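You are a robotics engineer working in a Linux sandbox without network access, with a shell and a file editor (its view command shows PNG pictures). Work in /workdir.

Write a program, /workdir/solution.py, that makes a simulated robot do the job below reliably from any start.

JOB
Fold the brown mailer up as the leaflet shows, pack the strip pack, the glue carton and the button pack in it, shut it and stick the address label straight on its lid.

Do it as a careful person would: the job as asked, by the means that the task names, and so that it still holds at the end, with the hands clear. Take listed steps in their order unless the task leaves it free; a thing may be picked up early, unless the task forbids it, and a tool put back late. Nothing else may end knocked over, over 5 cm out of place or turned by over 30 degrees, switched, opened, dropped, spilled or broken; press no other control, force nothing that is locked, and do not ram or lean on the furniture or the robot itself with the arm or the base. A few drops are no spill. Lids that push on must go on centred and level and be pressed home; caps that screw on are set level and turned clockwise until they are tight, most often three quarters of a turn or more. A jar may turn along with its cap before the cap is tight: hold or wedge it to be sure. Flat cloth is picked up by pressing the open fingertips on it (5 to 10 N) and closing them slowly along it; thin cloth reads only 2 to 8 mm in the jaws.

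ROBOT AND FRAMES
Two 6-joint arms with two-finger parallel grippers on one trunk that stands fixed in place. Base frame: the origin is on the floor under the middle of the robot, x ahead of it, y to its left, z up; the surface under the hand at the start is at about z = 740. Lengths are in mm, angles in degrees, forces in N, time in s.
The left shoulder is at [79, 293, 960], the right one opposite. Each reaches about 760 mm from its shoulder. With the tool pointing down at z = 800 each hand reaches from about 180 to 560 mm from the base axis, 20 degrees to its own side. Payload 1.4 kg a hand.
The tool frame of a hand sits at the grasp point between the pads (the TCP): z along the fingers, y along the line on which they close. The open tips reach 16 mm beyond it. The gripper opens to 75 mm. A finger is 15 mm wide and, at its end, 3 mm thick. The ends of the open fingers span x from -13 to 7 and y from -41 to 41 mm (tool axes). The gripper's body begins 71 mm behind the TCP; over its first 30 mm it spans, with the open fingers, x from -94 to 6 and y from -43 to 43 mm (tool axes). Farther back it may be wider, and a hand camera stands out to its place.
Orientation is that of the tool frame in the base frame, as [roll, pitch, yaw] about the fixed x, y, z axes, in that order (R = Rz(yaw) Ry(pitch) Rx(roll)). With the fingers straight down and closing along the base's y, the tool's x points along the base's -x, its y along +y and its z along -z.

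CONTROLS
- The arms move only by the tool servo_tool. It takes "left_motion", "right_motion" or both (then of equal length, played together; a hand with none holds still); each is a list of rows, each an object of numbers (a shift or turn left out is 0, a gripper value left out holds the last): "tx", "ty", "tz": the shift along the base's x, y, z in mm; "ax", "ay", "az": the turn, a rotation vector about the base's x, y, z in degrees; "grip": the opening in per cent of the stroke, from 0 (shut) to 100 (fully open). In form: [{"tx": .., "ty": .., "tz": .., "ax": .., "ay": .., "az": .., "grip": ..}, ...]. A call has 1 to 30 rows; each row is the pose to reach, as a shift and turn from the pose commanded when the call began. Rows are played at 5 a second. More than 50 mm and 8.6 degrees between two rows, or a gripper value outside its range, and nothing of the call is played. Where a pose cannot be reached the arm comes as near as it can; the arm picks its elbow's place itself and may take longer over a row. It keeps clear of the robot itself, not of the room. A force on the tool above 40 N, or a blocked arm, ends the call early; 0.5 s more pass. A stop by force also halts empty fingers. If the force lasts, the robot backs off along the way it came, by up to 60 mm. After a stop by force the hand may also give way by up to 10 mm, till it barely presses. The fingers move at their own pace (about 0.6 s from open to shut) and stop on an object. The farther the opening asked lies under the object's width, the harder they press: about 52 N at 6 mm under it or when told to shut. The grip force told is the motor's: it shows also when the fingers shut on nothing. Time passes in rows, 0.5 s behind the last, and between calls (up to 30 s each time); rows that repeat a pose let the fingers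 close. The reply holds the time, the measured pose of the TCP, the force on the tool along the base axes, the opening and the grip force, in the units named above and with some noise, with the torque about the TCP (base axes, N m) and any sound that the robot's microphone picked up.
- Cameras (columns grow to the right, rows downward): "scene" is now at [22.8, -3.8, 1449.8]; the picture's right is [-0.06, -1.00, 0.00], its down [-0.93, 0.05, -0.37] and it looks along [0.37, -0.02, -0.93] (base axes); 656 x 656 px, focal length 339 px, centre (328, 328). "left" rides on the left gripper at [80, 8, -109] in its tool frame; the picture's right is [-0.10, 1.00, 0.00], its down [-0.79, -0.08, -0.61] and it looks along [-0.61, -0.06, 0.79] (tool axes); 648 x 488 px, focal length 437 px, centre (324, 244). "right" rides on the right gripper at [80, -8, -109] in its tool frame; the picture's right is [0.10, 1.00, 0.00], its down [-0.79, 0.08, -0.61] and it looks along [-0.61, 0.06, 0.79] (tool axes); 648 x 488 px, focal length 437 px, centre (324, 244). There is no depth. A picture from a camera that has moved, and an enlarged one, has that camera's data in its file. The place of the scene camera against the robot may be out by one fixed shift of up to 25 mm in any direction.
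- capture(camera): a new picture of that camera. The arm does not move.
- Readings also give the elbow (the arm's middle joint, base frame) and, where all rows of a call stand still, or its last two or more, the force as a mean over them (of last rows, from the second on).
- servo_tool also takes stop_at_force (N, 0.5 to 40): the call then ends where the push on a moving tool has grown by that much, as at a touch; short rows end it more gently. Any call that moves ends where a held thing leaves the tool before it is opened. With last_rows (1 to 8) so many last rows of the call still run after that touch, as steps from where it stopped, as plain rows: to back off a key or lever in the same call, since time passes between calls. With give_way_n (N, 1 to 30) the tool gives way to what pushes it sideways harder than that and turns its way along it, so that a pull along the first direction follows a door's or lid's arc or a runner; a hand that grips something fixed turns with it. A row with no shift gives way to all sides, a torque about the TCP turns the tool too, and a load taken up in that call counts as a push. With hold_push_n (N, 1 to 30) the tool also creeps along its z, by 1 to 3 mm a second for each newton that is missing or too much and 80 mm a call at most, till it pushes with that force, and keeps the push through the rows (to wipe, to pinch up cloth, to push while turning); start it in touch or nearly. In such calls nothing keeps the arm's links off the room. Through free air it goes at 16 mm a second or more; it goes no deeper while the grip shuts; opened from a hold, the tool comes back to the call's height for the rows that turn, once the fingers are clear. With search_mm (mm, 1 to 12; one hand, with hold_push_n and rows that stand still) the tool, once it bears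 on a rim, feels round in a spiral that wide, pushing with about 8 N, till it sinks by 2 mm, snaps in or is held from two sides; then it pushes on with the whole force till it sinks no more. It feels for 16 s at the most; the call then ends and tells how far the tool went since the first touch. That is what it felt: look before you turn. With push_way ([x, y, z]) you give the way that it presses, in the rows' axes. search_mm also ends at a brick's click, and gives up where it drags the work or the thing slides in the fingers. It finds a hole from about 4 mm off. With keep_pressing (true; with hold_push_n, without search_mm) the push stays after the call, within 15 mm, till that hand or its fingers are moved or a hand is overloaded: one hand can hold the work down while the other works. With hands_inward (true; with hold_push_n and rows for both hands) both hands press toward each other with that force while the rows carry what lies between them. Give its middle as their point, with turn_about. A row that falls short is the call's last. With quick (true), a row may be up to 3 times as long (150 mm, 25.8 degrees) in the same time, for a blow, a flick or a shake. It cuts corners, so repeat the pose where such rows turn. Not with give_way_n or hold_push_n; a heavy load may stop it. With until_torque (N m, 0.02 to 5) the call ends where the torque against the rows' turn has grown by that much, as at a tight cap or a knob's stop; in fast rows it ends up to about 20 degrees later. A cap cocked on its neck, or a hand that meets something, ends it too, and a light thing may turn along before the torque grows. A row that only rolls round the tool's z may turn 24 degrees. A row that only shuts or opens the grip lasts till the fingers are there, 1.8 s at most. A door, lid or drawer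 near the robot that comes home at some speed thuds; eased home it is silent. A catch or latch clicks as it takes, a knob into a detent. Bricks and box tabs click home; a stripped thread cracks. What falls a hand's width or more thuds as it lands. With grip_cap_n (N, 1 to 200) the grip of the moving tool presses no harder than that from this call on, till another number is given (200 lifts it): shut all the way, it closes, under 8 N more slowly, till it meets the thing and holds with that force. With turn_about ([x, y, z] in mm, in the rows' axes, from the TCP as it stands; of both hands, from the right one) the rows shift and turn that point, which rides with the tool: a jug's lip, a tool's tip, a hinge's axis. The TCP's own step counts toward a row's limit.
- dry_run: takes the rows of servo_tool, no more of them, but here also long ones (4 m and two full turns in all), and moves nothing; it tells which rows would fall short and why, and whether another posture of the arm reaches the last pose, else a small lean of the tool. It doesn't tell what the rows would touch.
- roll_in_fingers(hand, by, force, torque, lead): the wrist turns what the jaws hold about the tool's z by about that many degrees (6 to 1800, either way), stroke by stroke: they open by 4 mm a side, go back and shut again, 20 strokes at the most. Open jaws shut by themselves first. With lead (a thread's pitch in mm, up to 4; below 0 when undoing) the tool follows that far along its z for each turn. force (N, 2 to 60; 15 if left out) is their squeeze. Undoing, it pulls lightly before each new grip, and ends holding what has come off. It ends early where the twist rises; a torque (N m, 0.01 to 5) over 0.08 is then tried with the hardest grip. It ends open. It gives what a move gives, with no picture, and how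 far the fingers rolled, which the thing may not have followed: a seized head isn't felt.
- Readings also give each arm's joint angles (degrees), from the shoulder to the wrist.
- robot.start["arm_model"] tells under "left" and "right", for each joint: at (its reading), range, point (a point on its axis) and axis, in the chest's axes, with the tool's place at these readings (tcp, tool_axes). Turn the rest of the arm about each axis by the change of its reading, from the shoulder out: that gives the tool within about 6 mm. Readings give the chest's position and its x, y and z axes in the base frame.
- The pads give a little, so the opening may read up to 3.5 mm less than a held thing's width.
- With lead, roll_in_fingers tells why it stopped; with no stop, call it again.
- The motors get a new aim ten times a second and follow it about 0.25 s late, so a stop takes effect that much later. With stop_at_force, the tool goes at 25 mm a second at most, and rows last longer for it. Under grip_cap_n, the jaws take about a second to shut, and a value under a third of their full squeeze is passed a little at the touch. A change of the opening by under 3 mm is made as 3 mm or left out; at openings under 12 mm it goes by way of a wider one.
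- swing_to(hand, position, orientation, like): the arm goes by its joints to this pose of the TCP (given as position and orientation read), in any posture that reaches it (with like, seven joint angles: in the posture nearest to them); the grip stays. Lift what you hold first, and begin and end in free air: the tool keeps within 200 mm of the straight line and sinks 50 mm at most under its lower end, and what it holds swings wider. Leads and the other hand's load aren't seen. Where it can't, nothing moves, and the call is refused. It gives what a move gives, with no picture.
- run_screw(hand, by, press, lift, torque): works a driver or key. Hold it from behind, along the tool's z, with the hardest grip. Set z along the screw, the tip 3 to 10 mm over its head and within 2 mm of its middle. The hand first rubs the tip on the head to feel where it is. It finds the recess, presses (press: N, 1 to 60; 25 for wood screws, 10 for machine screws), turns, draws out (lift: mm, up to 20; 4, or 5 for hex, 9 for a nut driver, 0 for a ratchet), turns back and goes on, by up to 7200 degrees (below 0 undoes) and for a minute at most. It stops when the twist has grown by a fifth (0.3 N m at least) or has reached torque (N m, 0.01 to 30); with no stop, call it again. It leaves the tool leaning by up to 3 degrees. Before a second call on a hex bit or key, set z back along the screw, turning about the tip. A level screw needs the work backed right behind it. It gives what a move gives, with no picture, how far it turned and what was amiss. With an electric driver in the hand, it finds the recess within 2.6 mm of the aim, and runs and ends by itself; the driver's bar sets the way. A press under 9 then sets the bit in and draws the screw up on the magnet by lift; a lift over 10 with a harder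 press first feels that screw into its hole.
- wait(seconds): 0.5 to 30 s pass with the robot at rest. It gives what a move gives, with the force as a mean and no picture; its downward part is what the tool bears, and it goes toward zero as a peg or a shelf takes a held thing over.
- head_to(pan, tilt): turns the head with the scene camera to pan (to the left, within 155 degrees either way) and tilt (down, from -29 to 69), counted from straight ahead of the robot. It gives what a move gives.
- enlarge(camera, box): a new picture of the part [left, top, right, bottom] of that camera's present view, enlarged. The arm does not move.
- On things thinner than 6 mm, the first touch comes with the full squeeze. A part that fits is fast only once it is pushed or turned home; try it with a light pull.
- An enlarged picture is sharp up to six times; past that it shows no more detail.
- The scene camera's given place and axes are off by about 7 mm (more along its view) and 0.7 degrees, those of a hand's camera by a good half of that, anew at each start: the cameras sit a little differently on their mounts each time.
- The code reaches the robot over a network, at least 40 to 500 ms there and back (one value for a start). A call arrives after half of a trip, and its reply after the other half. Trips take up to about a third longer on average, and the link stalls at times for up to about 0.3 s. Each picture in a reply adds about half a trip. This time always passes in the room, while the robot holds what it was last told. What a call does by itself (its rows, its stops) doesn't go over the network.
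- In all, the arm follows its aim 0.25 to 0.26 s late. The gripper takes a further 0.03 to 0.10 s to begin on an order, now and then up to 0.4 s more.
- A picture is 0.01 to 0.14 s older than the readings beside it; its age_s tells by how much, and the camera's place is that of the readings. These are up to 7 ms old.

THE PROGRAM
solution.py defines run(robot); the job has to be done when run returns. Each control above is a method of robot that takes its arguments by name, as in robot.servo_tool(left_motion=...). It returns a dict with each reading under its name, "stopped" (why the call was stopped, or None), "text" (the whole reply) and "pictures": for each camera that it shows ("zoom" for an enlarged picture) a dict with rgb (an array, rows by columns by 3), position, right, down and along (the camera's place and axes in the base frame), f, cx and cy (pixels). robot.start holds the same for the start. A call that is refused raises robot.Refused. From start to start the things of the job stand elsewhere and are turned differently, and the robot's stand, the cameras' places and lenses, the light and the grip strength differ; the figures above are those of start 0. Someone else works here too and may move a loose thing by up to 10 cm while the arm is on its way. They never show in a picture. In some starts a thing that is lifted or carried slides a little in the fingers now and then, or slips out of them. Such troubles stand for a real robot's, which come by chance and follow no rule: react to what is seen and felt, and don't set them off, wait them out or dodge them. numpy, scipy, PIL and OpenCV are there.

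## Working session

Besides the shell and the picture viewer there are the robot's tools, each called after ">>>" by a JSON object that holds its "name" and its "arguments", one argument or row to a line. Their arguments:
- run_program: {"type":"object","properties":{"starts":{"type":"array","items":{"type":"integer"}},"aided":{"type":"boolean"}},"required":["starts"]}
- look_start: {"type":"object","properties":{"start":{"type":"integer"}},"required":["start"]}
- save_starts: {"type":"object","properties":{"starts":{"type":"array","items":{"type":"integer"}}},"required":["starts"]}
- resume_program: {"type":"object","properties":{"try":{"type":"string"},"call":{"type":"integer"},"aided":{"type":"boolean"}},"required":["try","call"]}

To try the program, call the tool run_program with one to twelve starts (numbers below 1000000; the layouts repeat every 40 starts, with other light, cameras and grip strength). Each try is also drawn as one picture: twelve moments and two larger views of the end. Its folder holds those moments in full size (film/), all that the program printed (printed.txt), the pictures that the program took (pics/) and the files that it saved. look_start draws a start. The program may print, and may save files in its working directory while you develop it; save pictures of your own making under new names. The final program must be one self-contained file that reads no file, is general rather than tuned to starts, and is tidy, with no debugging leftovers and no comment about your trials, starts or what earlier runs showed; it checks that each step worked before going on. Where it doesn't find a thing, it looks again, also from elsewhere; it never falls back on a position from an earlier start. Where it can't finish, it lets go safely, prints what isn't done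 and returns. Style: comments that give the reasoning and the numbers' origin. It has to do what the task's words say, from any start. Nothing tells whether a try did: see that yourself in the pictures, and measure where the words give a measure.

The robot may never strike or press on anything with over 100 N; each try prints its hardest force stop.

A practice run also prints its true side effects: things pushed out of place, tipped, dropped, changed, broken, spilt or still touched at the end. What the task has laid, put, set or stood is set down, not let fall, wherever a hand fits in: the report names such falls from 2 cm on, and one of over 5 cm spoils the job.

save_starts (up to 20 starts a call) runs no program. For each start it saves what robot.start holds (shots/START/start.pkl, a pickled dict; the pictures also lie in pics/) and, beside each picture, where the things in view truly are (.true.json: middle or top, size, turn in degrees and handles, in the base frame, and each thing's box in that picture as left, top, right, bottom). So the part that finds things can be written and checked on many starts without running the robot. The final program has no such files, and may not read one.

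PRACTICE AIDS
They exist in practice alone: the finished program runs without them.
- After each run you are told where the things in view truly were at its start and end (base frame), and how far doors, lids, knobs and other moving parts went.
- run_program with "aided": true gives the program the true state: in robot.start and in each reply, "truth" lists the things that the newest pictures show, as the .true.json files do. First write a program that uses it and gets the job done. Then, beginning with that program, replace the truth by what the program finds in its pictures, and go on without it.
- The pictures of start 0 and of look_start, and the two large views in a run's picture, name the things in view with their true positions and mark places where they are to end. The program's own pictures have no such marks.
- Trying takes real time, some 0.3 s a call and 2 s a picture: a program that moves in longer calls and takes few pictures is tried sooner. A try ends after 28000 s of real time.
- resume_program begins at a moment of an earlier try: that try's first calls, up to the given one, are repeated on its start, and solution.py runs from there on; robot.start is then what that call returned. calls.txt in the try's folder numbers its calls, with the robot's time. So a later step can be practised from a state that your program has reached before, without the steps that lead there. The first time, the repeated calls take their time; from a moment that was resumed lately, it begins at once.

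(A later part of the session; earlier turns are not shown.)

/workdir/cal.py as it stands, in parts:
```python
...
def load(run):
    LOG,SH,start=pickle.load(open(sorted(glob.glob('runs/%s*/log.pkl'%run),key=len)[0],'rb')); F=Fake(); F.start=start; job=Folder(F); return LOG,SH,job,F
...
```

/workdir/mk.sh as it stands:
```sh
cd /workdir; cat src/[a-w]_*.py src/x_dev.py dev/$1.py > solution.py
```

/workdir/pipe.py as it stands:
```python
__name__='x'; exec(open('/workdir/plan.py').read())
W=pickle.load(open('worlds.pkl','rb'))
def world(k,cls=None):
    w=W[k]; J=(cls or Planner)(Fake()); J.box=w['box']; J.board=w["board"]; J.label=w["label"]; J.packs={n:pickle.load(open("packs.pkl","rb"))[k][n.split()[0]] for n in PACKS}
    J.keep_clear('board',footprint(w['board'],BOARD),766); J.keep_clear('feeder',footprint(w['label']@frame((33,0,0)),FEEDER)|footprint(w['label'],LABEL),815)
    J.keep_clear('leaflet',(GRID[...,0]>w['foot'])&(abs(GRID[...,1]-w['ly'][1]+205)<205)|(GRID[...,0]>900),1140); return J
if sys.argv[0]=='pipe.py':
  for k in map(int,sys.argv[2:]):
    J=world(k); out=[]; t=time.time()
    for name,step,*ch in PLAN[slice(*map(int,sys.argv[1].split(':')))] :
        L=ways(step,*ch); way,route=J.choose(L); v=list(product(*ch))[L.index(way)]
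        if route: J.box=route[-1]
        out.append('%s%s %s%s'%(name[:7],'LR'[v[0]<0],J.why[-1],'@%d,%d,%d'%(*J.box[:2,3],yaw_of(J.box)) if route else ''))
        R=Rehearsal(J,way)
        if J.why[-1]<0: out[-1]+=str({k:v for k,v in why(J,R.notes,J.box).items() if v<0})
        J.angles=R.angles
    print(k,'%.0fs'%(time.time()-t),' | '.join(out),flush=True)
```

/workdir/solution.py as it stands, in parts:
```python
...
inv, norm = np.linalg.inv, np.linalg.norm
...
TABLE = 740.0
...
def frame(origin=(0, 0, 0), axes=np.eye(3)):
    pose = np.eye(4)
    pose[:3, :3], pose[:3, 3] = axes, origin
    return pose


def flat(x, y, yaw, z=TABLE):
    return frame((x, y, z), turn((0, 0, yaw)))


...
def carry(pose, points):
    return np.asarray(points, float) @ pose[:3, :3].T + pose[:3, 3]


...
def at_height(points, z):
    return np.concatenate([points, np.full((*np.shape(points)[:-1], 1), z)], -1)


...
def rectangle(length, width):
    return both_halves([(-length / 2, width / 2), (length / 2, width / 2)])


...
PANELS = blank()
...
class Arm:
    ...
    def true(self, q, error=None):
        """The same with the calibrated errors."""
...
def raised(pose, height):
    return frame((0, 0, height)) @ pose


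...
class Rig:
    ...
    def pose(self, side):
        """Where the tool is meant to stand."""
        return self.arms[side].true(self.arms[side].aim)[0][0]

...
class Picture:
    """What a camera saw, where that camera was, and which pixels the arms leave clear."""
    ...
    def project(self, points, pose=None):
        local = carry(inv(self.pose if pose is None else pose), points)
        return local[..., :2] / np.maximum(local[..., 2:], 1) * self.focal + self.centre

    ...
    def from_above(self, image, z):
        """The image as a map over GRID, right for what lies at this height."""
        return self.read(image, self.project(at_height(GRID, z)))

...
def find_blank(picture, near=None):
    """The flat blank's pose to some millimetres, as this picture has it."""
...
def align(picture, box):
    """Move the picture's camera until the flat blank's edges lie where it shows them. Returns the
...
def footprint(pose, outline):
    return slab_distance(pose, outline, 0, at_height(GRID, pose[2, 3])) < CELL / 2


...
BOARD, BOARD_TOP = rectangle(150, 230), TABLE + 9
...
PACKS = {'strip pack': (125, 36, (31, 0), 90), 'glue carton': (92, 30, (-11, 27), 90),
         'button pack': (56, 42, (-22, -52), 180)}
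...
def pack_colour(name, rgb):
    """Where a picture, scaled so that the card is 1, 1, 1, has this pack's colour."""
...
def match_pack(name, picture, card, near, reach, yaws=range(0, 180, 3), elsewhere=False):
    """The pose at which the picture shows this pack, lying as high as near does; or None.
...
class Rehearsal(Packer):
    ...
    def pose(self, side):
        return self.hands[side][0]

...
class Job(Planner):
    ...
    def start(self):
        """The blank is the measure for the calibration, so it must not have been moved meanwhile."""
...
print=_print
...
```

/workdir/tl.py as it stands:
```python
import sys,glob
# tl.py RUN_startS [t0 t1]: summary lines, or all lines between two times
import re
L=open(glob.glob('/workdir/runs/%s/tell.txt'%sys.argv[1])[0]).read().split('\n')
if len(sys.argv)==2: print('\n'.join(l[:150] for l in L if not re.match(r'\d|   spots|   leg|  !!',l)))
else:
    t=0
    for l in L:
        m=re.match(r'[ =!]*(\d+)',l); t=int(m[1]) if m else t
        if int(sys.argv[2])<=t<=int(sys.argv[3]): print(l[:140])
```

```bash
cd /workdir; cat > hp.py <<'E'
import pickle,sys,cv2,numpy as np
ims=[]
for s in sys.argv[1:]:
    P=pickle.load(open(f'runs/107_start{s}/hand.pkl','rb'))
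    for i,p in enumerate(P):
        if p['held']:
            im=cv2.imdecode(p['shot']['rgb'],1)[...,::-1].copy()
            cv2.putText(im,f"{s} {i} {p['held']}",(5,20),0,0.6,(0,0,255),2); ims.append(cv2.resize(im,(432,325)))
while len(ims)%3: ims.append(ims[0]*0)
cv2.imwrite('v/m.png',np.vstack([np.hstack(ims[i:i+3]) for i in range(0,len(ims),3)]))
E
python3 hp.py 78 54 61; for s in 61 58 60 70; do echo == $s; python3 tl.py 107_start$s | cut -c1-220 | tail -60; done
```

```text
== 61
   calibrated 149.4 [0.6 1.9 3.5]
   149 [347.  14.   5.]   
   grasp strip pack [664. 384. 749.] 166.0 18 40
    strip pack ([659.0, 387.0, 757.0], [125.0, 36.0, 16.0], -83.0, 0, [749.0, 765.0])
   load strip pack False
strip pack miss [9.8 3.8] 95.0
   grasp glue carton [592. 368. 749.] 3.459827390385351e-16 -12 20
    glue carton ([585.0, 378.0, 757.0], [92.0, 30.0, 17.0], -83.0, 0, [749.0, 766.0])
   load glue carton [ 4. -8.]
glue carton miss [-0.1  6. ] -91.0
   grasp button pack [516. 352. 749.] 3.9428650392508953e-16 0 20
    button pack ([510.0, 369.0, 757.0], [56.0, 42.0, 16.0], -83.0, 0, [749.0, 765.0])
   load button pack [16. -4.]
button pack miss [ 1.6 -1.9] 0.0
== 58
   calibrated 148.5 [0.8 2.1 4.6]
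   148 [393.  35. -85.]   
   grasp strip pack [524. 300. 749.] -1.2783405875717635e-15 0 20
    strip pack ([534.0, 301.0, 757.0], [125.0, 36.0, 16.0], 118.0, 0, [749.0, 765.0])
   load strip pack False
strip pack miss [ 5.6 -1.1] 88.0
   grasp glue carton [592. 328. 749.] -1.2783405875717635e-15 -6 20
    glue carton ([600.0, 336.0, 757.0], [92.0, 30.0, 17.0], 118.0, 0, [749.0, 766.0])
   load glue carton False
glue carton miss [1.4 4.7] 88.0
   grasp button pack [664. 368. 749.] 90.0 0 40
    button pack ([667.0, 371.0, 757.0], [56.0, 42.0, 16.0], 118.0, 0, [749.0, 765.0])
   load button pack [28.  0.]
button pack miss [14.8 -4.3] 93.0
== 60
   calibrated 150.2 [0.8 1.6 3.3]
   150 [342.  59.  31.]   
   grasp strip pack [668. 424. 749.] 180.0 18 30
    strip pack ([666.0, 414.0, 757.0], [125.0, 36.0, 16.0], -104.0, 0, [749.0, 765.0])
strip pack the pack has slipped out of the fingers
   grasp glue carton [596. 440. 749.] 180.0 0 30
    glue carton ([593.0, 433.0, 757.0], [92.0, 30.0, 17.0], -104.0, 0, [749.0, 766.0])
   load glue carton False
glue carton miss [4.9 7.7] 92.0
   grasp button pack [524. 456. 749.] 180.0 0 20
    button pack ([521.0, 451.0, 757.0], [56.0, 42.0, 16.0], -104.0, 0, [749.0, 765.0])
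   load button pack [12. -8.]
button pack miss [ 7.1 -0.4] -180.0
== 70
   calibrated 144.0 [0.6 1.6 3.5]
   144 [294. -19. -16.]   
   grasp strip pack [660. 316. 749.] 180.0 18 25
    strip pack ([662.0, 310.0, 757.0], [125.0, 36.0, 16.0], -103.0, 0, [749.0, 765.0])
strip pack the strip pack is not between the fingers
   grasp glue carton [584. 336. 749.] 180.0 6 20
    glue carton ([589.0, 327.0, 757.0], [92.0, 30.0, 17.0], -103.0, 0, [749.0, 766.0])
   load glue carton False
glue carton miss [2.4 8.7] 88.0
   grasp button pack [508. 348. 749.] 180.0 0 20
    button pack ([516.0, 345.0, 757.0], [56.0, 42.0, 16.0], -103.0, 0, [749.0, 765.0])
   load button pack [12. -4.]
button pack miss [ 4.  -3.3] 178.0
```

View /workdir/v/m.png

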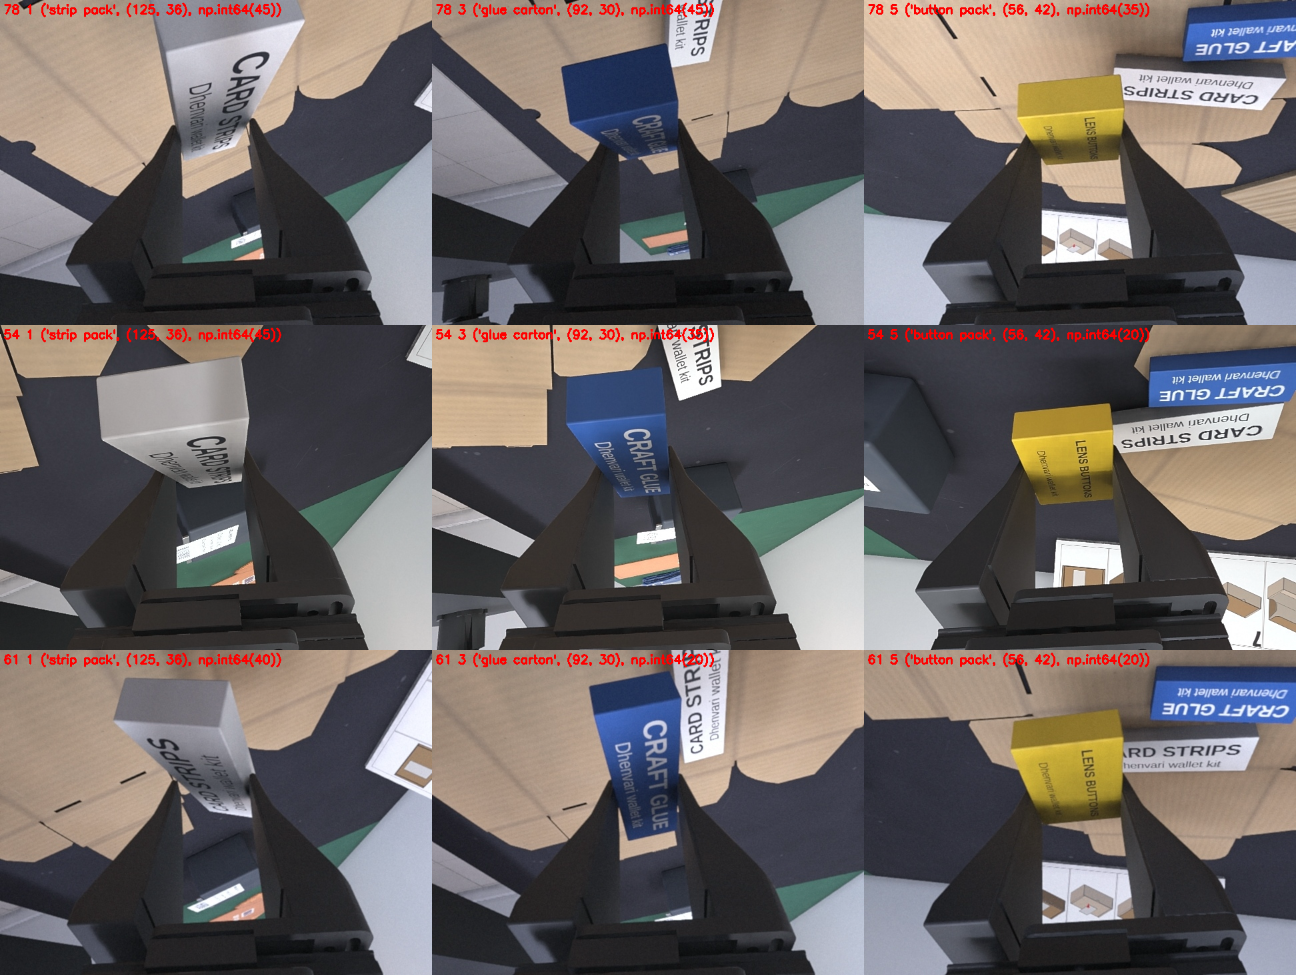

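```bash
cd /workdir; sed -n 1,135p src/d_see.py
```

```text
# ---------------------------------------------------------------- pictures

def along_edges(outline, step):
    """Points along a convex outline and the outward normals there."""
    points, normals = [], []
    for a, b, normal in zip(outline, np.roll(outline, -1, 0), outward(outline)):
        count = int(norm(b - a) / step)
        points += [a + (b - a) * (k + 0.5) / count for k in range(count)]
        normals += [normal] * count
    return np.array(points), np.array(normals)


def cut_edges(name):
    """Points and normals along those edges of a panel that are no creases."""
    points, normals = along_edges(PANELS[name][3], 4)
    beyond = at_height(points + 2 * normals, 0)
    cut = np.all([slab_distance(np.eye(4), other, 0, beyond) > 0 for *_, other in PANELS.values()], 0)
    u, v = np.abs(points.T)
    cut &= (v > 13) | (name != 'front')                 # the thumb notch
    cut &= (v < 257) | (np.abs(u - 35.5) > 15)          # the tabs
    return at_height(points[cut], CARD), at_height(normals[cut], 0)


EDGES = {name: cut_edges(name) for name in PANELS}
RIM, RIM_NORMALS = (np.vstack(part) for part in zip(*EDGES.values()))


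class Picture:
    """What a camera saw, where that camera was, and which pixels the arms leave clear."""

    def __init__(self, shot, side=None):
        self.camera = side
        self.rgb = cv2.GaussianBlur(shot['rgb'].astype('f'), (0, 0), 0.7)
        self.brown = self.rgb @ np.float32([1.15, 0, -1])
        self.clear = np.ones_like(self.brown)
        self.focal, self.centre = shot['f'], np.array([shot['cx'], shot['cy']])
        axes = np.array([shot['right'], shot['down'], shot['along']]).T
        self.given = self.pose = frame(shot['position'], turn(turn_vector(axes)))

    def project(self, points, pose=None):
        local = carry(inv(self.pose if pose is None else pose), points)
        return local[..., :2] / np.maximum(local[..., 2:], 1) * self.focal + self.centre

    def hide(self, centres, radii):
        depths = carry(inv(self.pose), centres)[:, 2]
        for pixel, depth, radius in zip(self.project(centres), depths, radii):
            if depth > 1.5 * radius:
                # A ball looks larger toward the rim of a wide picture.
                slant = np.hypot(1, norm(pixel - self.centre) / self.focal)
                cv2.circle(self.clear, pixel.astype(int).tolist(),
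                           int(min(slant, 2) * radius * self.focal / depth), 0, -1)

    @staticmethod
    def read(image, pixels):
        """The image between its pixels; 0 outside it."""
        places = np.clip(np.atleast_3d(pixels.T).T - 0.5, -9, 9999).astype('f')
        values = cv2.remap(image, places, None, cv2.INTER_LINEAR)
        return values.reshape(*pixels.shape[:-1], *image.shape[2:])

    def from_above(self, image, z):
        """The image as a map over GRID, right for what lies at this height."""
        return self.read(image, self.project(at_height(GRID, z)))

    def behind(self, points):
        """The places on the table that these points hide."""
        rays = points - self.pose[:3, 3]
        return points + rays * (TABLE - points[..., 2:]) / rays[..., 2:]

    def steps(self, image, points, normals, reach):
        """Where the image falls most steeply across each edge point, within reach pixels:
        those pixels, the directions across the edge, and the steepness."""
        pixels = self.project(points)
        across = self.project(points + np.cross(normals, (0, 0, 1))) - pixels
        across = across[:, ::-1] * [1, -1] / (norm(across, axis=1)[:, None] + 1e-9)
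        across *= np.sign(np.sum(across * (self.project(points + normals) - pixels), 1))[:, None]
        offsets = np.arange(-reach - 1, reach + 1.1, 0.5)
        lines = pixels[:, None] + offsets[:, None] * across[:, None]
        values, clear = self.read(image, lines), self.read(self.clear, lines) > 0.99
        fall = (values[:, :-2] - values[:, 2:]) * (clear[:, :-2] & clear[:, 2:])
        before, here, after = fall[:, :-2], fall[:, 1:-1], fall[:, 2:]
        # Of two clear steps the nearer one is taken.
        worth = np.minimum(here, 0.6 * np.percentile(here.max(1), 90)) * (1 - 0.3 * np.abs(offsets[2:-2]) / reach)
        pick = np.arange(len(points)), np.argmax(worth * (here >= np.maximum(before, after)), 1)
        fine = (after - before)[pick] / np.maximum(2 * (2 * here - before - after)[pick], 1e-3)
        return (pixels + (offsets[2:-2][pick[1]] + np.clip(fine, -1, 1) / 2)[:, None] * across, across,
                here[pick] * clear[:, len(offsets) // 2])


def match(score, outlines, yaws, near=None, reach=np.inf, ring=16, smear=(0, 0)):
    """The pose on the table at which the outlines cover most of a map's score and have least of
    it round them, and the mean score by which they do. A thick thing that is seen aslant is
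    smeared out by so much to either side."""
    half = int((max(norm(outline, axis=1).max() for outline in outlines) + ring + norm(smear)) / CELL) + 2
    allowed = near is None or norm(GRID - near[:2, 3], axis=2) < reach
    best = (-np.inf, None)
    for yaw in yaws:
        stamp = np.zeros((2 * half + 1,) * 2, 'f')
        for outline in outlines:
            corners = outline @ turn((0, 0, yaw))[:2, :2].T
            corners = np.vstack([corners - smear, corners + smear]) / CELL + half
            cv2.fillConvexPoly(stamp, cv2.convexHull(np.round(8 * corners[:, ::-1]).astype('i4')), 1, shift=3)
        stamp = 2 * stamp - cv2.dilate(stamp, np.ones((2 * int(ring / CELL) + 1,) * 2))
        fit = cv2.filter2D(score.astype('f'), -1, stamp, borderType=cv2.BORDER_CONSTANT)
        fit = np.where(allowed, fit / np.abs(stamp).sum(), -1)
        if fit.max() > best[0]:
            best = (fit.max(), flat(*GRID[np.unravel_index(fit.argmax(), fit.shape)], yaw))
    return best[::-1]


def find_blank(picture, near=None):
    """The flat blank's pose to some millimetres, as this picture has it."""
    brown, clear = (picture.from_above(image, TABLE + CARD) for image in (picture.brown, picture.clear))
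    card = np.percentile(picture.brown, 98)
    score = np.clip(4 * brown / card - 2, -1, 1) * clear
    outlines = [outline for *_, outline in PANELS.values()]
    if near is None:
        near = match(score, outlines, range(0, 360, 6))[0]
    return match(score, outlines, yaw_of(near) + np.arange(-10, 11, 2), near, 80)[0]


def align(picture, box):
    """Move the picture's camera until the flat blank's edges lie where it shows them. Returns the
    weights of that pose's six errors, or None if the edges do not fit."""
    start = picture.pose = box @ inv(find_blank(picture, box)) @ picture.pose
    points, normals, change = carry(box, RIM), RIM_NORMALS @ box[:3, :3].T, np.zeros(6)
    for reach in (30, 20, 12, 6, 4, 3):
        pixels, across, steep = picture.steps(picture.brown, points, normals, reach)
        seen = steep > 0.25 * np.percentile(steep, 95)
        if seen.sum() < 60:
            return None

        def misses(change):
            off = picture.project(points[seen], nudged(start, change)) - pixels[seen]
```

```bash
cd /workdir; cat src/b_arm.py | sed -n 1,192p
```

```text
# ---------------------------------------------------------------- one arm

JOINTS = [0, 1, 3, 4, 5, 6]     # the third of the seven readings is no joint
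TIP = 16.0                      # the fingertips lie this far beyond the TCP
# Friction makes each joint trail its command by this much (measured in free moves).
LAG = np.array([0.35, 1.3, 0.95, 1.15, 1.1, 0.85])
# N m per radian with which the joints pull toward their command.
STIFFNESS = np.array([80, 80, 80, 10, 10, 10.0])
NOTHING = np.zeros((0, 3))
CAMERA = 21     # radius of the ball round a hand's camera


def hand_balls(gap):
    """Balls (x, y, z, radius) in the tool frame that cover the gripper and its camera."""
    balls = [(x, y, -63, 14) for x in (-82, -57, -31, -6) for y in (-32, -11, 11, 32)]
    balls += [(-44, 0, -95, 32), (-44, 0, -125, 32), (-80, 0, -90, 20), (-44, 0, -166, 40),
              (80, 0, -115, CAMERA), (45, 0, -115, 9), (15, 0, -115, 9)]
    # A finger is a wedge: straight on the camera's side, sloping at 45 degrees on the other.
    for z, back, thick, count in ((14, -4, 2.5, 2), (6, -12, 4, 2), (-4, -22, 7, 3),
                                  (-14, -33, 12, 3), (-26, -48, 17, 3), (-41, -85, 24, 4)):
        balls += [(x, side * (gap + thick) / 2, z, thick / 2) for side in (1, -1)
                  for x in np.linspace(back + thick / 2, 7 - thick / 2, count)]
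    return np.array(balls, float)


class Arm:
    """Kinematics of one arm, for many postures at once, as it is read and as it truly stands."""

    load = NOTHING      # corners of what the hand carries, in the tool frame
    adrift = True       # whether its command is known only roughly
    push = 0            # how hard it is told to push
    effort = 1.0        # and the share of that push which the robot allows

    def __init__(self, side, start):
        self.side, self.name = side, 'left' if side == LEFT else 'right'
        model, chest = start['arm_model'][self.name], np.array(start['chest position'])
        self.zero = np.array(model['at'])[JOINTS]
        self.limits = np.array(model['range'])[JOINTS].T
        self.points = np.array(model['point'])[JOINTS] + chest
        self.axes = np.array([unit(model['axis'][j]) for j in JOINTS])
        self.home = frame(model['tcp'] + chest, turn(turn_vector(np.array(model['tool_axes']).T)))
        # Rows: joint offsets, sag per N m of weight, shift and turn of the foot and of the camera.
        self.error = np.zeros((4, 6))
        self.gap = start[self.name + '_finger_gap']
        self.relax(start)
        self.command = self.nominal(self.aim)[0][0]

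    def joints(self, reading):
        return np.array(reading[self.name + '_joint angles'])[JOINTS]

    def relax(self, reading):
        """Aim at where the arm stands."""
        self.aim, self.drag, self.push = self.joints(reading), np.zeros(6), 0
        self.ordered = (self.aim, 0)

    def nominal(self, q):
        """Tool poses, joint points and joint axes by the robot's own model."""
        q = np.atleast_2d(q)
        spin, shift = np.tile(np.eye(3), (len(q), 1, 1)), np.zeros((len(q), 3))
        points, axes = [], []
        for point, axis, angle in zip(self.points, self.axes, (q - self.zero).T):
            points.append(spin @ point + shift)
            axes.append(spin @ axis)
            skew = np.cross(np.eye(3), axis)
            spin = spin @ (np.eye(3) + sin(angle)[:, None, None] * skew
                           + (1 - cos(angle))[:, None, None] * (skew @ skew))
            shift = points[-1] - spin @ point
        poses = np.tile(np.eye(4), (len(q), 1, 1))
        poses[:, :3, :3], poses[:, :3, 3] = spin, shift
        return poses @ self.home, np.stack(points, 1), np.stack(axes, 1)

    def true(self, q, error=None):
        """The same with the calibrated errors."""
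        offset, sag, foot = (self.error if error is None else error)[:3]
        poses, points, axes = self.nominal(q)
        # Rough masses (kg) of the links beyond each joint: only the load's shape matters.
        centres = [points[:, 1:3].mean(1), points[:, 2:4].mean(1), points[:, 4], points[:, 5],
                   (poses @ [-35, 0, -100, 1])[:, :3]]
        weight = np.zeros((len(poses), 6))
        for last, (mass, centre) in enumerate(zip((1.2, 0.9, 0.45, 0.4, 0.75), centres), 2):
            lever = np.cross(axes[:, :last], centre[:, None] - points[:, :last])
            weight[:, :last] -= 9.81e-3 * mass * lever[..., 2]
        poses, points, axes = self.nominal(q + offset + sag * weight)
        base = frame(self.points[0] + foot[:3], turn(foot[3:])) @ frame(-self.points[0])
        return base @ poses, carry(base, points), axes @ base[:3, :3].T

    def camera(self, q, given, error=None):
        """The true pose of the hand's camera, from the one that comes with its picture."""
        error = self.error if error is None else error
        return nudged(np.squeeze(self.true(q, error)[0] @ inv(self.nominal(q)[0])) @ given, error[3])

    def roughly(self, goals):
        """Joint angles for these poses in closed form: the wrist lies in the arm's upright plane,
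        in which the second to fourth joints turn. The lengths are those of the arm's model."""
        goals = mirrored(self.side, frame(-np.r_[self.points[0, :2], self.points[1, 2]]) @ goals)
        x, y, z = (goals[:, :3] @ (-44, 0, -166.3, 1)).T
        out = np.c_[x, y, 0 * z] / np.hypot(x, y)[:, None]
        ahead, aside, up = np.einsum('kpi,pij->kpj', [out, np.cross((0, 0, 1), out), 0 * out + (0, 0, 1)], goals[:, :3, :3])
        pitch = np.pi + np.arctan2(-ahead[:, 2], -up[:, 2])
        rolled = np.cos(pitch)[:, None] * ahead - np.sin(pitch)[:, None] * up
        # Height and distance from the shoulder as a complex number.
        wrist = z + 1j * (np.hypot(x, y) - 20) - 74 * np.exp(1j * pitch)
        elbow = np.arccos(np.clip((np.abs(wrist) ** 2 - 264 ** 2 - 252.2 ** 2) / (2 * 264 * 252.2), -0.99, 0.99))
        shoulder = np.angle(wrist / (264 + 252.2 * np.exp(1j * elbow)))
        elbow += np.arctan2(60, 245)
        return np.degrees(np.c_[-np.arctan2(y, x), shoulder, elbow, pitch - shoulder - elbow,
                                np.arccos(-aside[:, 2]), np.arctan2(rolled[:, 1], rolled[:, 0])])

    def solve(self, goals):
        """Joint readings at which the tool truly has these poses, and by how much it misses."""
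        goals = np.array(goals)
        q = np.clip(self.roughly(goals) - self.error[0], *self.limits)
        short, busy = np.full(len(q), np.inf), np.arange(len(q))
        for _ in range(10):
            poses, points, axes = self.true(q[busy])
            twist = turn_vector(goals[busy, :3, :3] @ poses[:, :3, :3].transpose(0, 2, 1))
            # A degree of twist counts like 3 mm.
            miss = np.hstack([goals[busy, :3, 3] - poses[:, :3, 3], 3 * twist])
            slope = np.concatenate([np.radians(np.cross(axes, poses[:, None, :3, 3] - points)),
                                    3 * axes], 2)
            step = np.linalg.solve(slope @ slope.transpose(0, 2, 1) + 0.02 * np.eye(6),
                                   slope @ miss[..., None])[..., 0]
            step /= np.maximum(1, np.abs(step).max(1, keepdims=True) / 30)
            moved = np.clip(q[busy] + step, self.limits[0] + 3, self.limits[1] - 3) - q[busy]
            q[busy], short[busy] = q[busy] + moved, norm(miss, axis=1)
            busy = busy[np.abs(moved).max(1) > 0.05]
            if not len(busy):
                break
        return q, short

    def slack(self, q, miss):
        """How far these postures are from the joints' limits, a degree counting like 3 mm.
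        A nearly straight elbow is hard to steer."""
        angles = np.minimum(q - self.limits[0] - (4, 4, 22, 4, 4, 4), self.limits[1] - 4 - q).min(1)
        return np.where(miss > 1, -10 - miss, 3 * angles)

    def balls(self, q, gap, as_read=False):
        """Centres (postures, balls, 3) and radii of balls round hand, wrist and both long links."""
        poses, points, axes = self.nominal(q) if as_read else self.true(q)
        hand = np.vstack([hand_balls(gap), np.insert(self.load, 3, 4, 1)])
        motor = points[:, 4] - 27 * axes[:, 4]
        links = [points[:, j] + share * (points[:, j - 1] - points[:, j])
                 for j in (3, 2) for share in (0, 0.2, 0.4, 0.6, 0.8)]
        centres = hand[:, :3] @ poses[:, :3, :3].transpose(0, 2, 1) + poses[:, None, :3, 3]
        centres = np.concatenate([centres, np.stack([points[:, 4], motor, *links], 1)], 1)
        return centres, np.r_[hand[:, 3], 38, 40, [45] * len(links)]

    def levers(self, q):
        """Metres that the fingertips move for a radian of each joint, and the joints' axes."""
        poses, points, axes = self.nominal(q)
        return np.cross(axes, (poses @ [0, 0, TIP, 1])[:, None, :3] - points) / 1000, axes

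    def give(self, way):
        """Millimetres by which a newton along this direction holds the fingertips back."""
        return 1000 * np.sum((self.levers(self.aim)[0] @ way) ** 2 / STIFFNESS)

    def wind(self, q, force):
        """How far the joints' commands must lie beyond q for the fingertips to push with force."""
        levers, axes = self.levers(q)
        wind = np.degrees(np.sum(levers * np.reshape(force, (-1, 1, 3)), 2) / STIFFNESS)
        # More than 21 degrees between tool and command would come near the robot's force stop.
        return wind / np.maximum(1, norm(wind[:, None] @ axes, axis=2) / 21)

    def order(self, q, force):
        """Aim at the posture q, the fingertips pushing with force: the joints' commands for that
        in free air, and what the push adds to them."""
        # A joint that has moved 0.1 degrees one way is sliding that way against its friction.
        self.drag = np.clip(self.drag + (q - self.aim) / 0.1, -1, 1)
        self.aim, self.push = q, norm(force)
        self.effort = self.effort if self.push else 1.0
        self.ordered = (q + LAG * self.drag, self.wind(q, force)[0])
        return self.ordered

    def pose_for(self, free, wind):
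        return self.nominal(np.clip(free + self.effort * wind, self.limits[0] + 0.3, self.limits[1] - 0.3))[0][0]

    def overdone(self, trouble):
        """Whether this only means that the push it was told to give is more than the robot allows."""
        if f'({self.name} hand): the arm was blocked' in trouble:
            return self.push > 6 and self.effort > 0.6
        return self.push > 12 and self.effort > 0.6 and bool(re.search(self.name + r' hand(\): the force| out of reach)', trouble))

    def row(self, pose, gap):
        """The row of servo_tool that commands this pose."""
        change = np.r_[pose[:3, 3] - self.command[:3, 3],
                       turn_vector(pose[:3, :3] @ self.command[:3, :3].T)]
        row = dict(zip(('tx', 'ty', 'tz', 'ax', 'ay', 'az'), change.tolist()))
        if gap is not None:
            row['grip'] = float(np.clip(gap / 0.75, 0, 100))
        return row
```

```bash
cd /workdir; sh mk.sh p2; cat > hq.py <<'E'
import pickle,sys,cv2,numpy as np
import solution as S
from solution import *
ims=[]
for s in sys.argv[1:]:
    P=pickle.load(open(f'runs/107_start{s}/hand.pkl','rb'))
    for i,p in enumerate(P):
        if not p['held']:
            rgb=cv2.imdecode(p['shot']['rgb'],1); pic=Picture(dict(p['shot'],rgb=rgb),1); pic.pose=p['pose']; pic.clear=cv2.imdecode(p['clear'],0)/np.float32(255)
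            name=p['name']; t=[t for t in p['truth'] if t['name']==name]
            near=p['hand']@frame((-22,0,95+16)); near=flat(near[0,3],near[1,3],0,BOARD_TOP)
            for r in (120,30): near=match_pack(name,pic,p['card'],near,r)
            im=rgb[...,::-1].copy()
            mk=pack_colour(name,pic.rgb/p['card'])
            cs,_=cv2.findContours(mk.astype('u1'),0,1); cv2.drawContours(im,cs,-1,(0,255,0),1)
            for z in (0,16): cv2.polylines(im,[pic.project(carry(near,at_height(rectangle(*PACKS[name][:2]),z))).astype('i4')],True,(0,0,255),1)
            ray=near[:3,3]-pic.pose[:3,3]
            print(s,name,near[:2,3],t and t[0]['centre'],'cam h',-ray[2].round(), 'ang',np.degrees(np.arctan2(norm(ray[:2]),-ray[2])).round())
            c=pic.project(near[:3,3]).astype(int); x0=np.clip(c[0]-160,0,648-320); y0=np.clip(c[1]-130,0,488-240)
            im=im[y0:y0+240,x0:x0+320]; cv2.putText(im,f"{s} {i}",(5,20),0,0.6,(0,0,255),2); ims.append(cv2.resize(im,(427,320)))
while len(ims)%3: ims.append(ims[0]*0)
cv2.imwrite('v/m.png',np.vstack([np.hstack(ims[i:i+3]) for i in range(0,len(ims),3)]))
E
python3 hq.py 78 54 58
```

```text
78 strip pack [740. 324.] [732.0, 330.0, 757.0] cam h 87.0 ang 70.0
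78 glue carton [696. 260.] [685.0, 271.0, 757.0] cam h 89.0 ang 70.0
78 button pack [640. 208.] [638.0, 213.0, 757.0] cam h 122.0 ang 60.0
54 strip pack [612. 588.] [580.0, 605.0, 757.0] cam h 107.0 ang 65.0
54 glue carton [580. 520.] [544.0, 539.0, 757.0] cam h 125.0 ang 61.0
54 button pack [540. 456.] [509.0, 474.0, 757.0] cam h 175.0 ang 47.0
58 strip pack [524. 300.] [534.0, 301.0, 757.0] cam h 179.0 ang 44.0
58 glue carton [592. 328.] [600.0, 336.0, 757.0] cam h 144.0 ang 55.0
58 button pack [652. 364.] [667.0, 371.0, 757.0] cam h 105.0 ang 65.0
```

View /workdir/v/m.png

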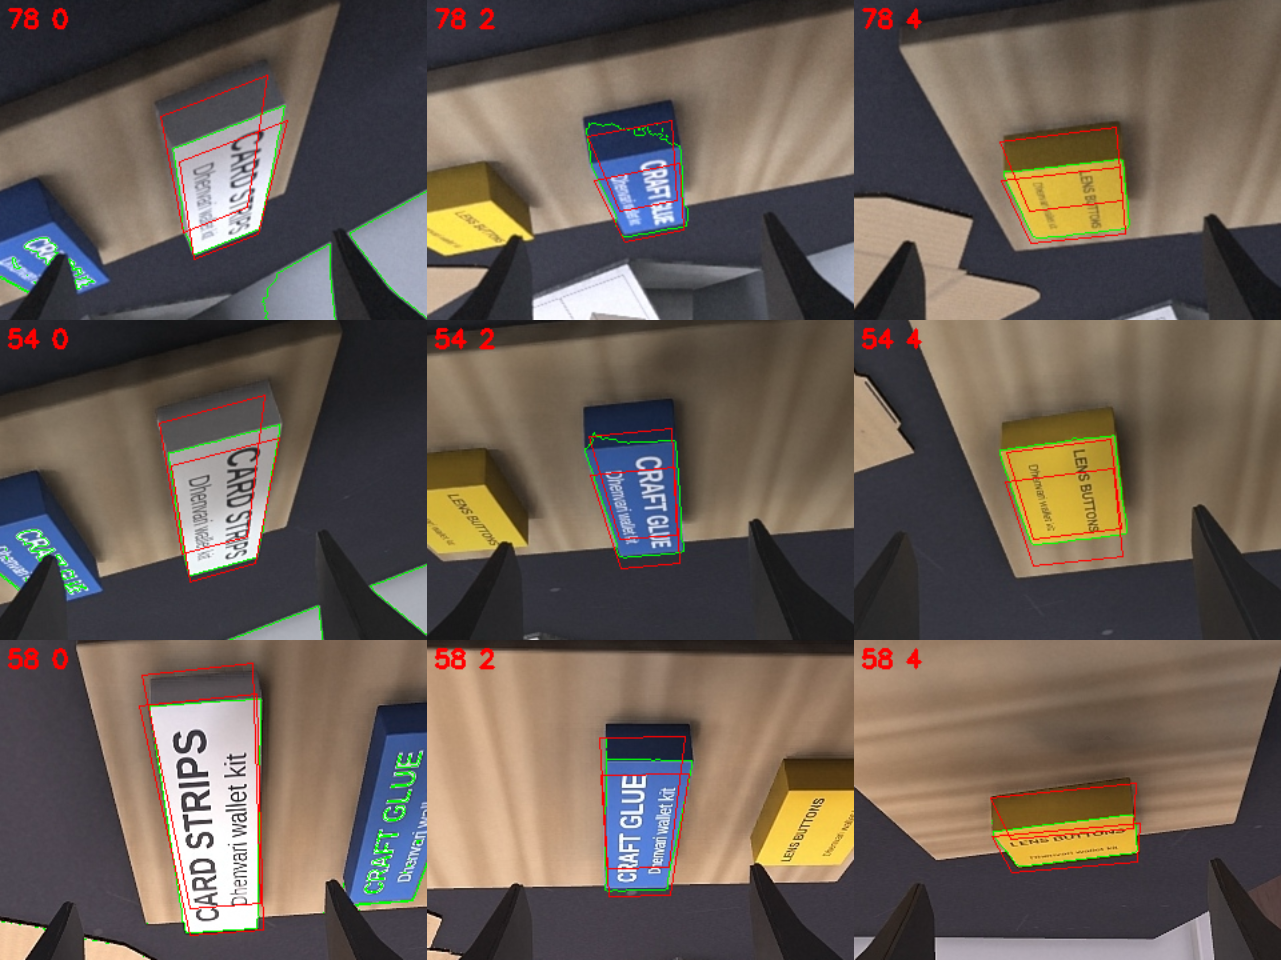

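```bash
cd /workdir; sed -n 135,315p src/d_see.py; ls shots | tr '\n' ' '; cat t44.py | head -40
```

```text
            off = picture.project(points[seen], nudged(start, change)) - pixels[seen]
            return np.r_[np.sum(off * across[seen], 1), change * np.repeat([0.01, 0.03], 3) * reach]

        fit = least_squares(misses, change, loss='cauchy', f_scale=reach / 5)
        change, picture.pose = fit.x, nudged(start, fit.x)
    if np.sum(np.abs(fit.fun) < 1) < 0.7 * picture.read(picture.clear, picture.project(points)).sum():
        return None
    # However sharp the picture, the arm's model holds only to 0.5 mm and 0.1 degrees.
    spread = inv(fit.jac.T @ fit.jac) + np.diag(np.repeat([0.3, 0.01], 3))
    return np.linalg.cholesky(inv(spread)).T


def footprint(pose, outline):
    return slab_distance(pose, outline, 0, at_height(GRID, pose[2, 3])) < CELL / 2


# ---------------------------------------------------------------- looking round, calibration

BOARD, BOARD_TOP = rectangle(150, 230), TABLE + 9
LABEL, FEEDER, FEEDER_TOP = rectangle(100, 62), rectangle(120, 118), TABLE + 75
# Expected sizes of an arm's errors: joint offsets, sag, the foot's and the camera's shift and turn.
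ERROR_SIZES = np.array([[3] * 6, [0.5] * 6, [12, 12, 12, 1, 1, 1], [3, 3, 3, 0.5, 0.5, 0.5]])


class Eyes(Rig):

    def picture(self, side=None, around=None):
        """A hand camera's picture, or the scene camera's, enlarged round the given points."""
        if side:
            arm = self.arms[side]
            picture = Picture(self.robot.capture(camera=arm.name)['pictures'][arm.name], side)
            picture.pose = arm.camera(arm.joints(self.reading), picture.given)
        elif around is None:
            picture = self.overview = Picture(self.robot.capture(camera='scene')['pictures']['scene'])
            picture.pose = picture.given @ self.scene_error
        else:
            pixels, size = self.overview.project(np.reshape(around, (-1, 3))), self.overview.brown.shape[::-1]
            low, high = np.clip([pixels.min(0), pixels.max(0)], 0, size).astype(int).tolist()
            picture = Picture(self.robot.enlarge(camera='scene', box=low + high)['pictures']['zoom'])
            picture.pose = picture.given @ self.scene_error
        plate = [(x, y, 862) for x, y in ((165, 420), (165, -420), (60, -420), (60, 420))]
        if not side:
            cv2.fillConvexPoly(picture.clear, picture.project(plate).astype('i4'), 0)
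        for s, arm in self.arms.items():
            (centres,), radii = arm.balls(arm.joints(self.reading), self.reading[arm.name + '_finger_gap'])
            near = (radii < 15) | (s != side)
            picture.hide(centres[near], radii[near] * 1.15 + 3)
        return picture

    def step_aside(self, *sides):
        """Out of the scene camera's view of board and feeder."""
        for side in sides:
            self.travel(side, mirrored(side, tool((250, 580, TABLE + 200), (0, 0, -1), (-1, 0, 0))), 60)
            self.anchor(side)

    def survey(self):
        """Find the flat blank, and map what the hands and the mailer must keep clear of."""
        self.step_aside(LEFT, RIGHT)
        for tilt in (62, 54, 68):
            self.robot.head_to(pan=0, tilt=tilt)
            self.box = find_blank(self.picture())
            picture = self.picture(around=carry(self.box, RIM * 1.12))
            self.box = find_blank(picture, self.box)
            weights = align(picture, self.box)
            if weights is not None and self.map_obstacles():
                return inv(self.box) @ picture.pose, weights, picture.given
        raise Failed('the mailer, the board or the label was not found')

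    def map_obstacles(self):
        picture = self.overview
        clear = picture.from_above(picture.clear, TABLE) > 0.99
        colour = picture.from_above(picture.rgb, TABLE)
        mailer = np.any([footprint(self.box, outline) for *_, outline in PANELS.values()], 0)
        # The card serves as the measure of brightness and colour cast.
        card = self.cards[None] = np.median(colour[mailer & clear], 0)
        beside = clear & (distance_transform_edt(~mailer) > 2)
        # Where the plate does not hide the table's near edge, the lighter floor shows before it.
        xs, middle = GRID[:, 0, 0], beside & (np.abs(GRID[..., 1]) < 280)
        blue = np.array([np.median(row[free]) if free.sum() > 10 else 0 for row, free in zip(colour[..., 2], middle)])
        floor = (blue > 1.4 * np.median(blue[(xs > 280) & (xs < 340)])) & (xs > 212) & (xs < GRID[mailer, 0].min())
        self.table_edge = xs[floor].max(initial=0) + 8
        # What stands upright is drawn out away from the camera, so the leaflet and the wall are
        # the pale patches that reach the map's far end, and their near rim is their foot.
        patches = label_patches(beside & (colour[..., 2] > 0.9 * card[2]))[0]
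        self.keep_clear('leaflet', binary_fill_holes(np.isin(patches, patches[-1]) & (patches > 0)), TABLE + 400)
        beside &= self.obstacles['leaflet'][0] > 8
        light = np.clip(6 * (picture.rgb / card).mean(2) - 2.7, -1, 1)
        self.board, board_fit = match(np.where(beside, picture.from_above(light, BOARD_TOP), -1),
                                      [BOARD], range(0, 180, 4))
        self.keep_clear('board', footprint(self.board, BOARD), BOARD_TOP + 17)
        return board_fit > 0.65 and self.find_label(picture)

    def find_label(self, picture):
        """Look for the label on its feeder, anywhere but on the mailer, the board or the leaflet."""
        white = cv2.morphologyEx(picture.rgb[..., 2] / self.cards[None][2], cv2.MORPH_CLOSE, np.ones((5, 5)))
        white = picture.from_above(np.clip(3 * white - 3, -1, 1), FEEDER_TOP)
        beside = ((picture.from_above(picture.clear, TABLE) > 0.99) & (self.obstacles['leaflet'][0] > 8)
                  & (self.obstacles['board'][0] > 20) & ~footprint(self.box, rectangle(2 * FLOOR_U, 2 * FLOOR_V)))
        beside = on_map(beside, picture.behind(at_height(GRID, FEEDER_TOP)))
        label, fit = match(np.where(beside, white, -1), [LABEL], range(-90, 90, 4))
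        if fit > 0.65:
            self.note_label(raised(label, FEEDER_TOP - TABLE))
        return fit > 0.65

    def note_label(self, pose):
        """It hangs over the feeder's near edge."""
        self.label = pose
        self.keep_clear('feeder', footprint(pose @ frame((33, 0, 0)), FEEDER) | footprint(pose, LABEL), FEEDER_TOP)

    def viewpoints(self, side, count):
        """Postures, as unlike each other as can be, from which the hand's camera sees the blank."""
        arm, dice = self.arms[side], np.random.default_rng(0)
        picture = Picture(self.robot.start['pictures'][arm.name])
        mount = inv(arm.nominal(arm.joints(self.robot.start))[0][0]) @ picture.given
        rim, poses = carry(self.box, RIM), []
        while len(poses) < 600:
            sideways, forward, bearing, distance = dice.uniform((-10, -5, 0, 260), (55, 45, 360, 360))
            pose = mirrored(side, tool((0, 0, 0), lean(sideways, forward), (cos(bearing), sin(bearing), 0)))
            camera = pose @ mount
            # The fingers fill the lower half of the picture.
            pose = frame(rim[dice.integers(len(rim))] - carry(camera, (0, -distance / 4, distance))) @ pose
            inside = np.abs(picture.project(rim, pose @ mount) / picture.centre - (1, 0.5)) < (0.85, 0.4)
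            if camera[2, 2] < -0.75 and inside.all(1).sum() > 120:
                poses.append(pose)
        postures, miss = arm.solve(poses)
        good = (miss < 1) & (np.min(list(self.room(side, postures, 75).values()), 0) > 50)
        postures = postures[good & np.all((postures > arm.limits[0] + 8) & (postures < arm.limits[1] - 8), 1)]
        chosen = [np.argmin(norm(postures - postures.mean(0), axis=1))]
        while len(chosen) < count:
            apart = norm((postures[:, None] - postures[chosen]) / postures.std(0), axis=2)
            chosen.append(np.argmax(apart.min(1)))
        return postures[chosen]

    def calibrate(self, scene):
        """The hands stand up to 30 mm and 6 degrees from where they are read. Each camera's pose
        over the flat blank is measured in many postures, and the arms' errors are fitted to it."""
        box, views = self.box, {LEFT: [], RIGHT: []}
        for side, arm in self.arms.items():
            postures, colours = list(self.viewpoints(side, 10)), []
            while postures:
                q = postures.pop(np.argmin(norm(postures - arm.aim, axis=1)))
                try:
                    self.travel(side, arm.true(q)[0][0], 75)
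                except Failed:
                    self.anchor(side)
                    continue
                self.stay(side, rows=1)
                picture = self.picture(side)
                weights = align(picture, box)
                if weights is not None:
                    card = picture.project(carry(box, RIM - 15 * RIM_NORMALS))
                    colours += list(picture.read(picture.rgb, card)[picture.read(picture.clear, card) > 0.99])
                    views[side].append((inv(box) @ picture.pose, weights, picture.given, arm.joints(self.reading)))
            if len(views[side]) < 6:
                raise Failed(f'the {arm.name} camera did not find the flat mailer')
            self.cards[side] = np.median(colours, 0)
            self.step_aside(side)
        return self.fit_errors(box, scene, views)

    def fit_errors(self, box, scene, views):
        def off(place, camera, view):
            error = inv(place @ view[0]) @ camera
            return view[1] @ np.r_[error[:3, 3], turn_vector(error[:3, :3])]

        def misses(x):
            place = box @ flat(*x[:3], 0)
            wrong = inv(scene[2]) @ place @ scene[0]
            parts = [wrong[:3, 3] / 16, turn_vector(wrong[:3, :3]) / 0.7, x[3:]]
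            for (side, arm), error in zip(self.arms.items(), x[3:].reshape(2, 4, 6) * ERROR_SIZES):
                *_, given, q = zip(*views[side])
                cameras = arm.camera(np.array(q), np.array(given), error)
                parts += [off(place, camera, view) for camera, view in zip(cameras, views[side])]
            return np.concatenate(parts)

        fit = least_squares(misses, np.zeros(51), loss='soft_l1', f_scale=2, ftol=1e-3)
        fit = least_squares(misses, fit.x, loss='cauchy', f_scale=3, ftol=1e-4)
        for arm, error in zip(self.arms.values(), fit.x[3:].reshape(2, 4, 6) * ERROR_SIZES):
            arm.error = error
        self.box = box @ flat(*fit.x[:3], 0)
        self.scene_error = inv(scene[2]) @ self.box @ scene[0]
        return fit.fun[54:]
0 1 10 11 12 13 14 15 16 17 18 19 2 20 21 22 23 24 25 26 27 28 29 3 30 31 32 33 34 35 36 37 38 39 4 5 6 7 8 9 import sys; __name__='x'; exec(open('/workdir/pipe.py').read())
for k in range(40):
    J=world(k,Job); J.angles={}; J.box=flat(410,0,0); J.angles={'back':90,'front':90,**{(n,s):a for s in SIDES for n,a in (('outer',90),('top',81),('inner',99),('front ear',90),('back ear',90))}}
    J.arms[-1].aim=J.arms[-1].solve([J.parked(-1)])[0][0]; out=[]
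    for n in PACKS:
        try:
            lying,size,tilt,roll=J.grasp(n); g=lying@over(0,tilt,roll); q,m=J.arms[1].solve([raised(g,0),hovering(g)])
            if q[0,2]<55 or J.arms[1].slack(q,m).min()<15: out.append('%s %s yaw%d t%d r%d J3=%d sl%s'%(n[:5],lying[:2,3].round(),yaw_of(lying),tilt,roll,q[0,2],J.arms[1].slack(q,m).round()))
        except Failed as e: out.append(str(e))
    if out: print(k,' | '.join(out))
```

```bash
cd /workdir; cat > hc.py <<'E'
import pickle,sys,cv2,json,numpy as np
from solution import *
np.set_printoptions(precision=2,suppress=True,linewidth=200)
R={n:[] for n in PACKS}
for k in range(40):
    st=pickle.load(open(f'shots/{k}/start.pkl','rb')); pic=Picture(st['pictures']['scene'])
    box=find_blank(pic); w=align(pic,box) if 0 else None
    mailer=np.any([footprint(box,o) for *_,o in PANELS.values()],0); col=pic.from_above(pic.rgb,TABLE); br=pic.from_above(pic.brown,TABLE)
    card=np.median(col[mailer&(br>0.6*np.percentile(br[mailer],90))],0)
    import glob; T=json.load(open(glob.glob(f'shots/{k}/pics/*scene.true.json')[0])); T=T if isinstance(T,list) else T.get('things',T)
    for n in PACKS:
        t=[t for t in T if t['name']==n]
        if not t: continue
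        near=flat(*t[0]['centre'][:2],0,BOARD_TOP)
        p=match_pack(n,pic,card,near,50)
        if p is None: continue
        c=pic.from_above(pic.rgb/card,BOARD_TOP+16)[footprint(p,rectangle(*(np.array(PACKS[n][:2])-14)))]+0.05
        R[n].append(np.median(c,0))
for n in R:
    a=np.array(R[n]); a=np.c_[a,a[:,2]/a[:,0],a[:,1]/a[:,2]]; print(n,len(a),'\n',np.percentile(a,[0,5,50,95,100],axis=0))
for s in (78,54,58,60,61,70):
    for i,p in enumerate(pickle.load(open(f'runs/107_start{s}/hand.pkl','rb'))):
        if not p['held']:
            rgb=cv2.imdecode(p['shot']['rgb'],1); pic=Picture(dict(p['shot'],rgb=rgb),1); pic.pose=p['pose']; pic.clear=cv2.imdecode(p['clear'],0)/np.float32(255)
            name=p['name']; near=p['hand']@frame((-22,0,95+16)); near=flat(near[0,3],near[1,3],0,BOARD_TOP)
            for r in (120,30): near=match_pack(name,pic,p['card'],near,r)
            c=pic.project(raised(near,16)[:3,3]).astype(int); col=(pic.rgb/p['card']+0.05)
            top=np.median(col[c[1]-8:c[1]+8,c[0]-20:c[0]+20].reshape(-1,3),0)
            mk=pack_colour(name,pic.rgb/p['card']); r=c[1]
            while np.mean(np.abs(col[r,c[0]-15:c[0]+15]/top-1).max(1)<0.2)>0.1 or r>c[1]-5: r-=1
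            print(s,name[:5],top,np.median(col[r-9:r-3,c[0]-10:c[0]+10].reshape(-1,3),0))
E
python3 hc.py
```

```text
strip pack 34 
 [[1.01 1.15 1.4  1.29 0.79]
 [1.08 1.23 1.51 1.36 0.79]
 [1.18 1.39 1.69 1.43 0.81]
 [1.33 1.56 1.92 1.49 0.85]
 [1.36 1.58 1.97 1.49 0.88]]
glue carton 36 
 [[0.54 0.79 1.37 2.13 0.56]
 [0.6  0.88 1.45 2.25 0.56]
 [0.65 0.94 1.6  2.41 0.59]
 [0.72 1.02 1.76 2.63 0.62]
 [0.73 1.04 1.8  2.69 0.67]]
button pack 34 
 [[1.09 1.06 0.49 0.42 1.73]
 [1.14 1.14 0.52 0.42 1.82]
 [1.29 1.29 0.6  0.46 2.18]
 [1.44 1.41 0.72 0.58 2.31]
 [1.48 1.47 0.77 0.63 2.36]]
78 strip [1.17 1.35 1.61] [0.95 1.06 1.26]
78 glue  [0.78 1.04 1.57] [0.82 1.   1.42]
78 butto [1.17 1.12 0.49] [0.52 0.48 0.24]
54 strip [1.09 1.25 1.54] [0.9  1.01 1.21]
54 glue  [0.58 0.78 1.3 ] [0.36 0.61 1.24]
54 butto [1.17 1.13 0.48] [0.65 0.6  0.29]
58 strip [1.21 1.47 1.82] [0.46 0.52 0.66]
58 glue  [0.57 0.85 1.58] [0.56 0.79 1.45]
58 butto [1.15 1.12 0.5 ] [0.58 0.52 0.26]
60 strip [1.12 1.32 1.64] [0.87 1.01 1.25]
60 glue  [0.43 0.64 1.25] [0.38 0.6  1.16]
60 butto [0.9  0.87 0.37] [0.63 0.59 0.28]
61 strip [1.27 1.48 1.79] [0.47 0.53 0.64]
61 glue  [0.55 0.8  1.43] [0.55 0.76 1.29]
61 butto [1.33 1.3  0.64] [0.48 0.43 0.23]
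70 strip [0.77 0.88 1.08] [0.98 1.14 1.4 ]
70 glue  [0.39 0.6  1.17] [0.32 0.53 1.08]
70 butto [0.94 0.9  0.38] [0.74 0.69 0.33]
```

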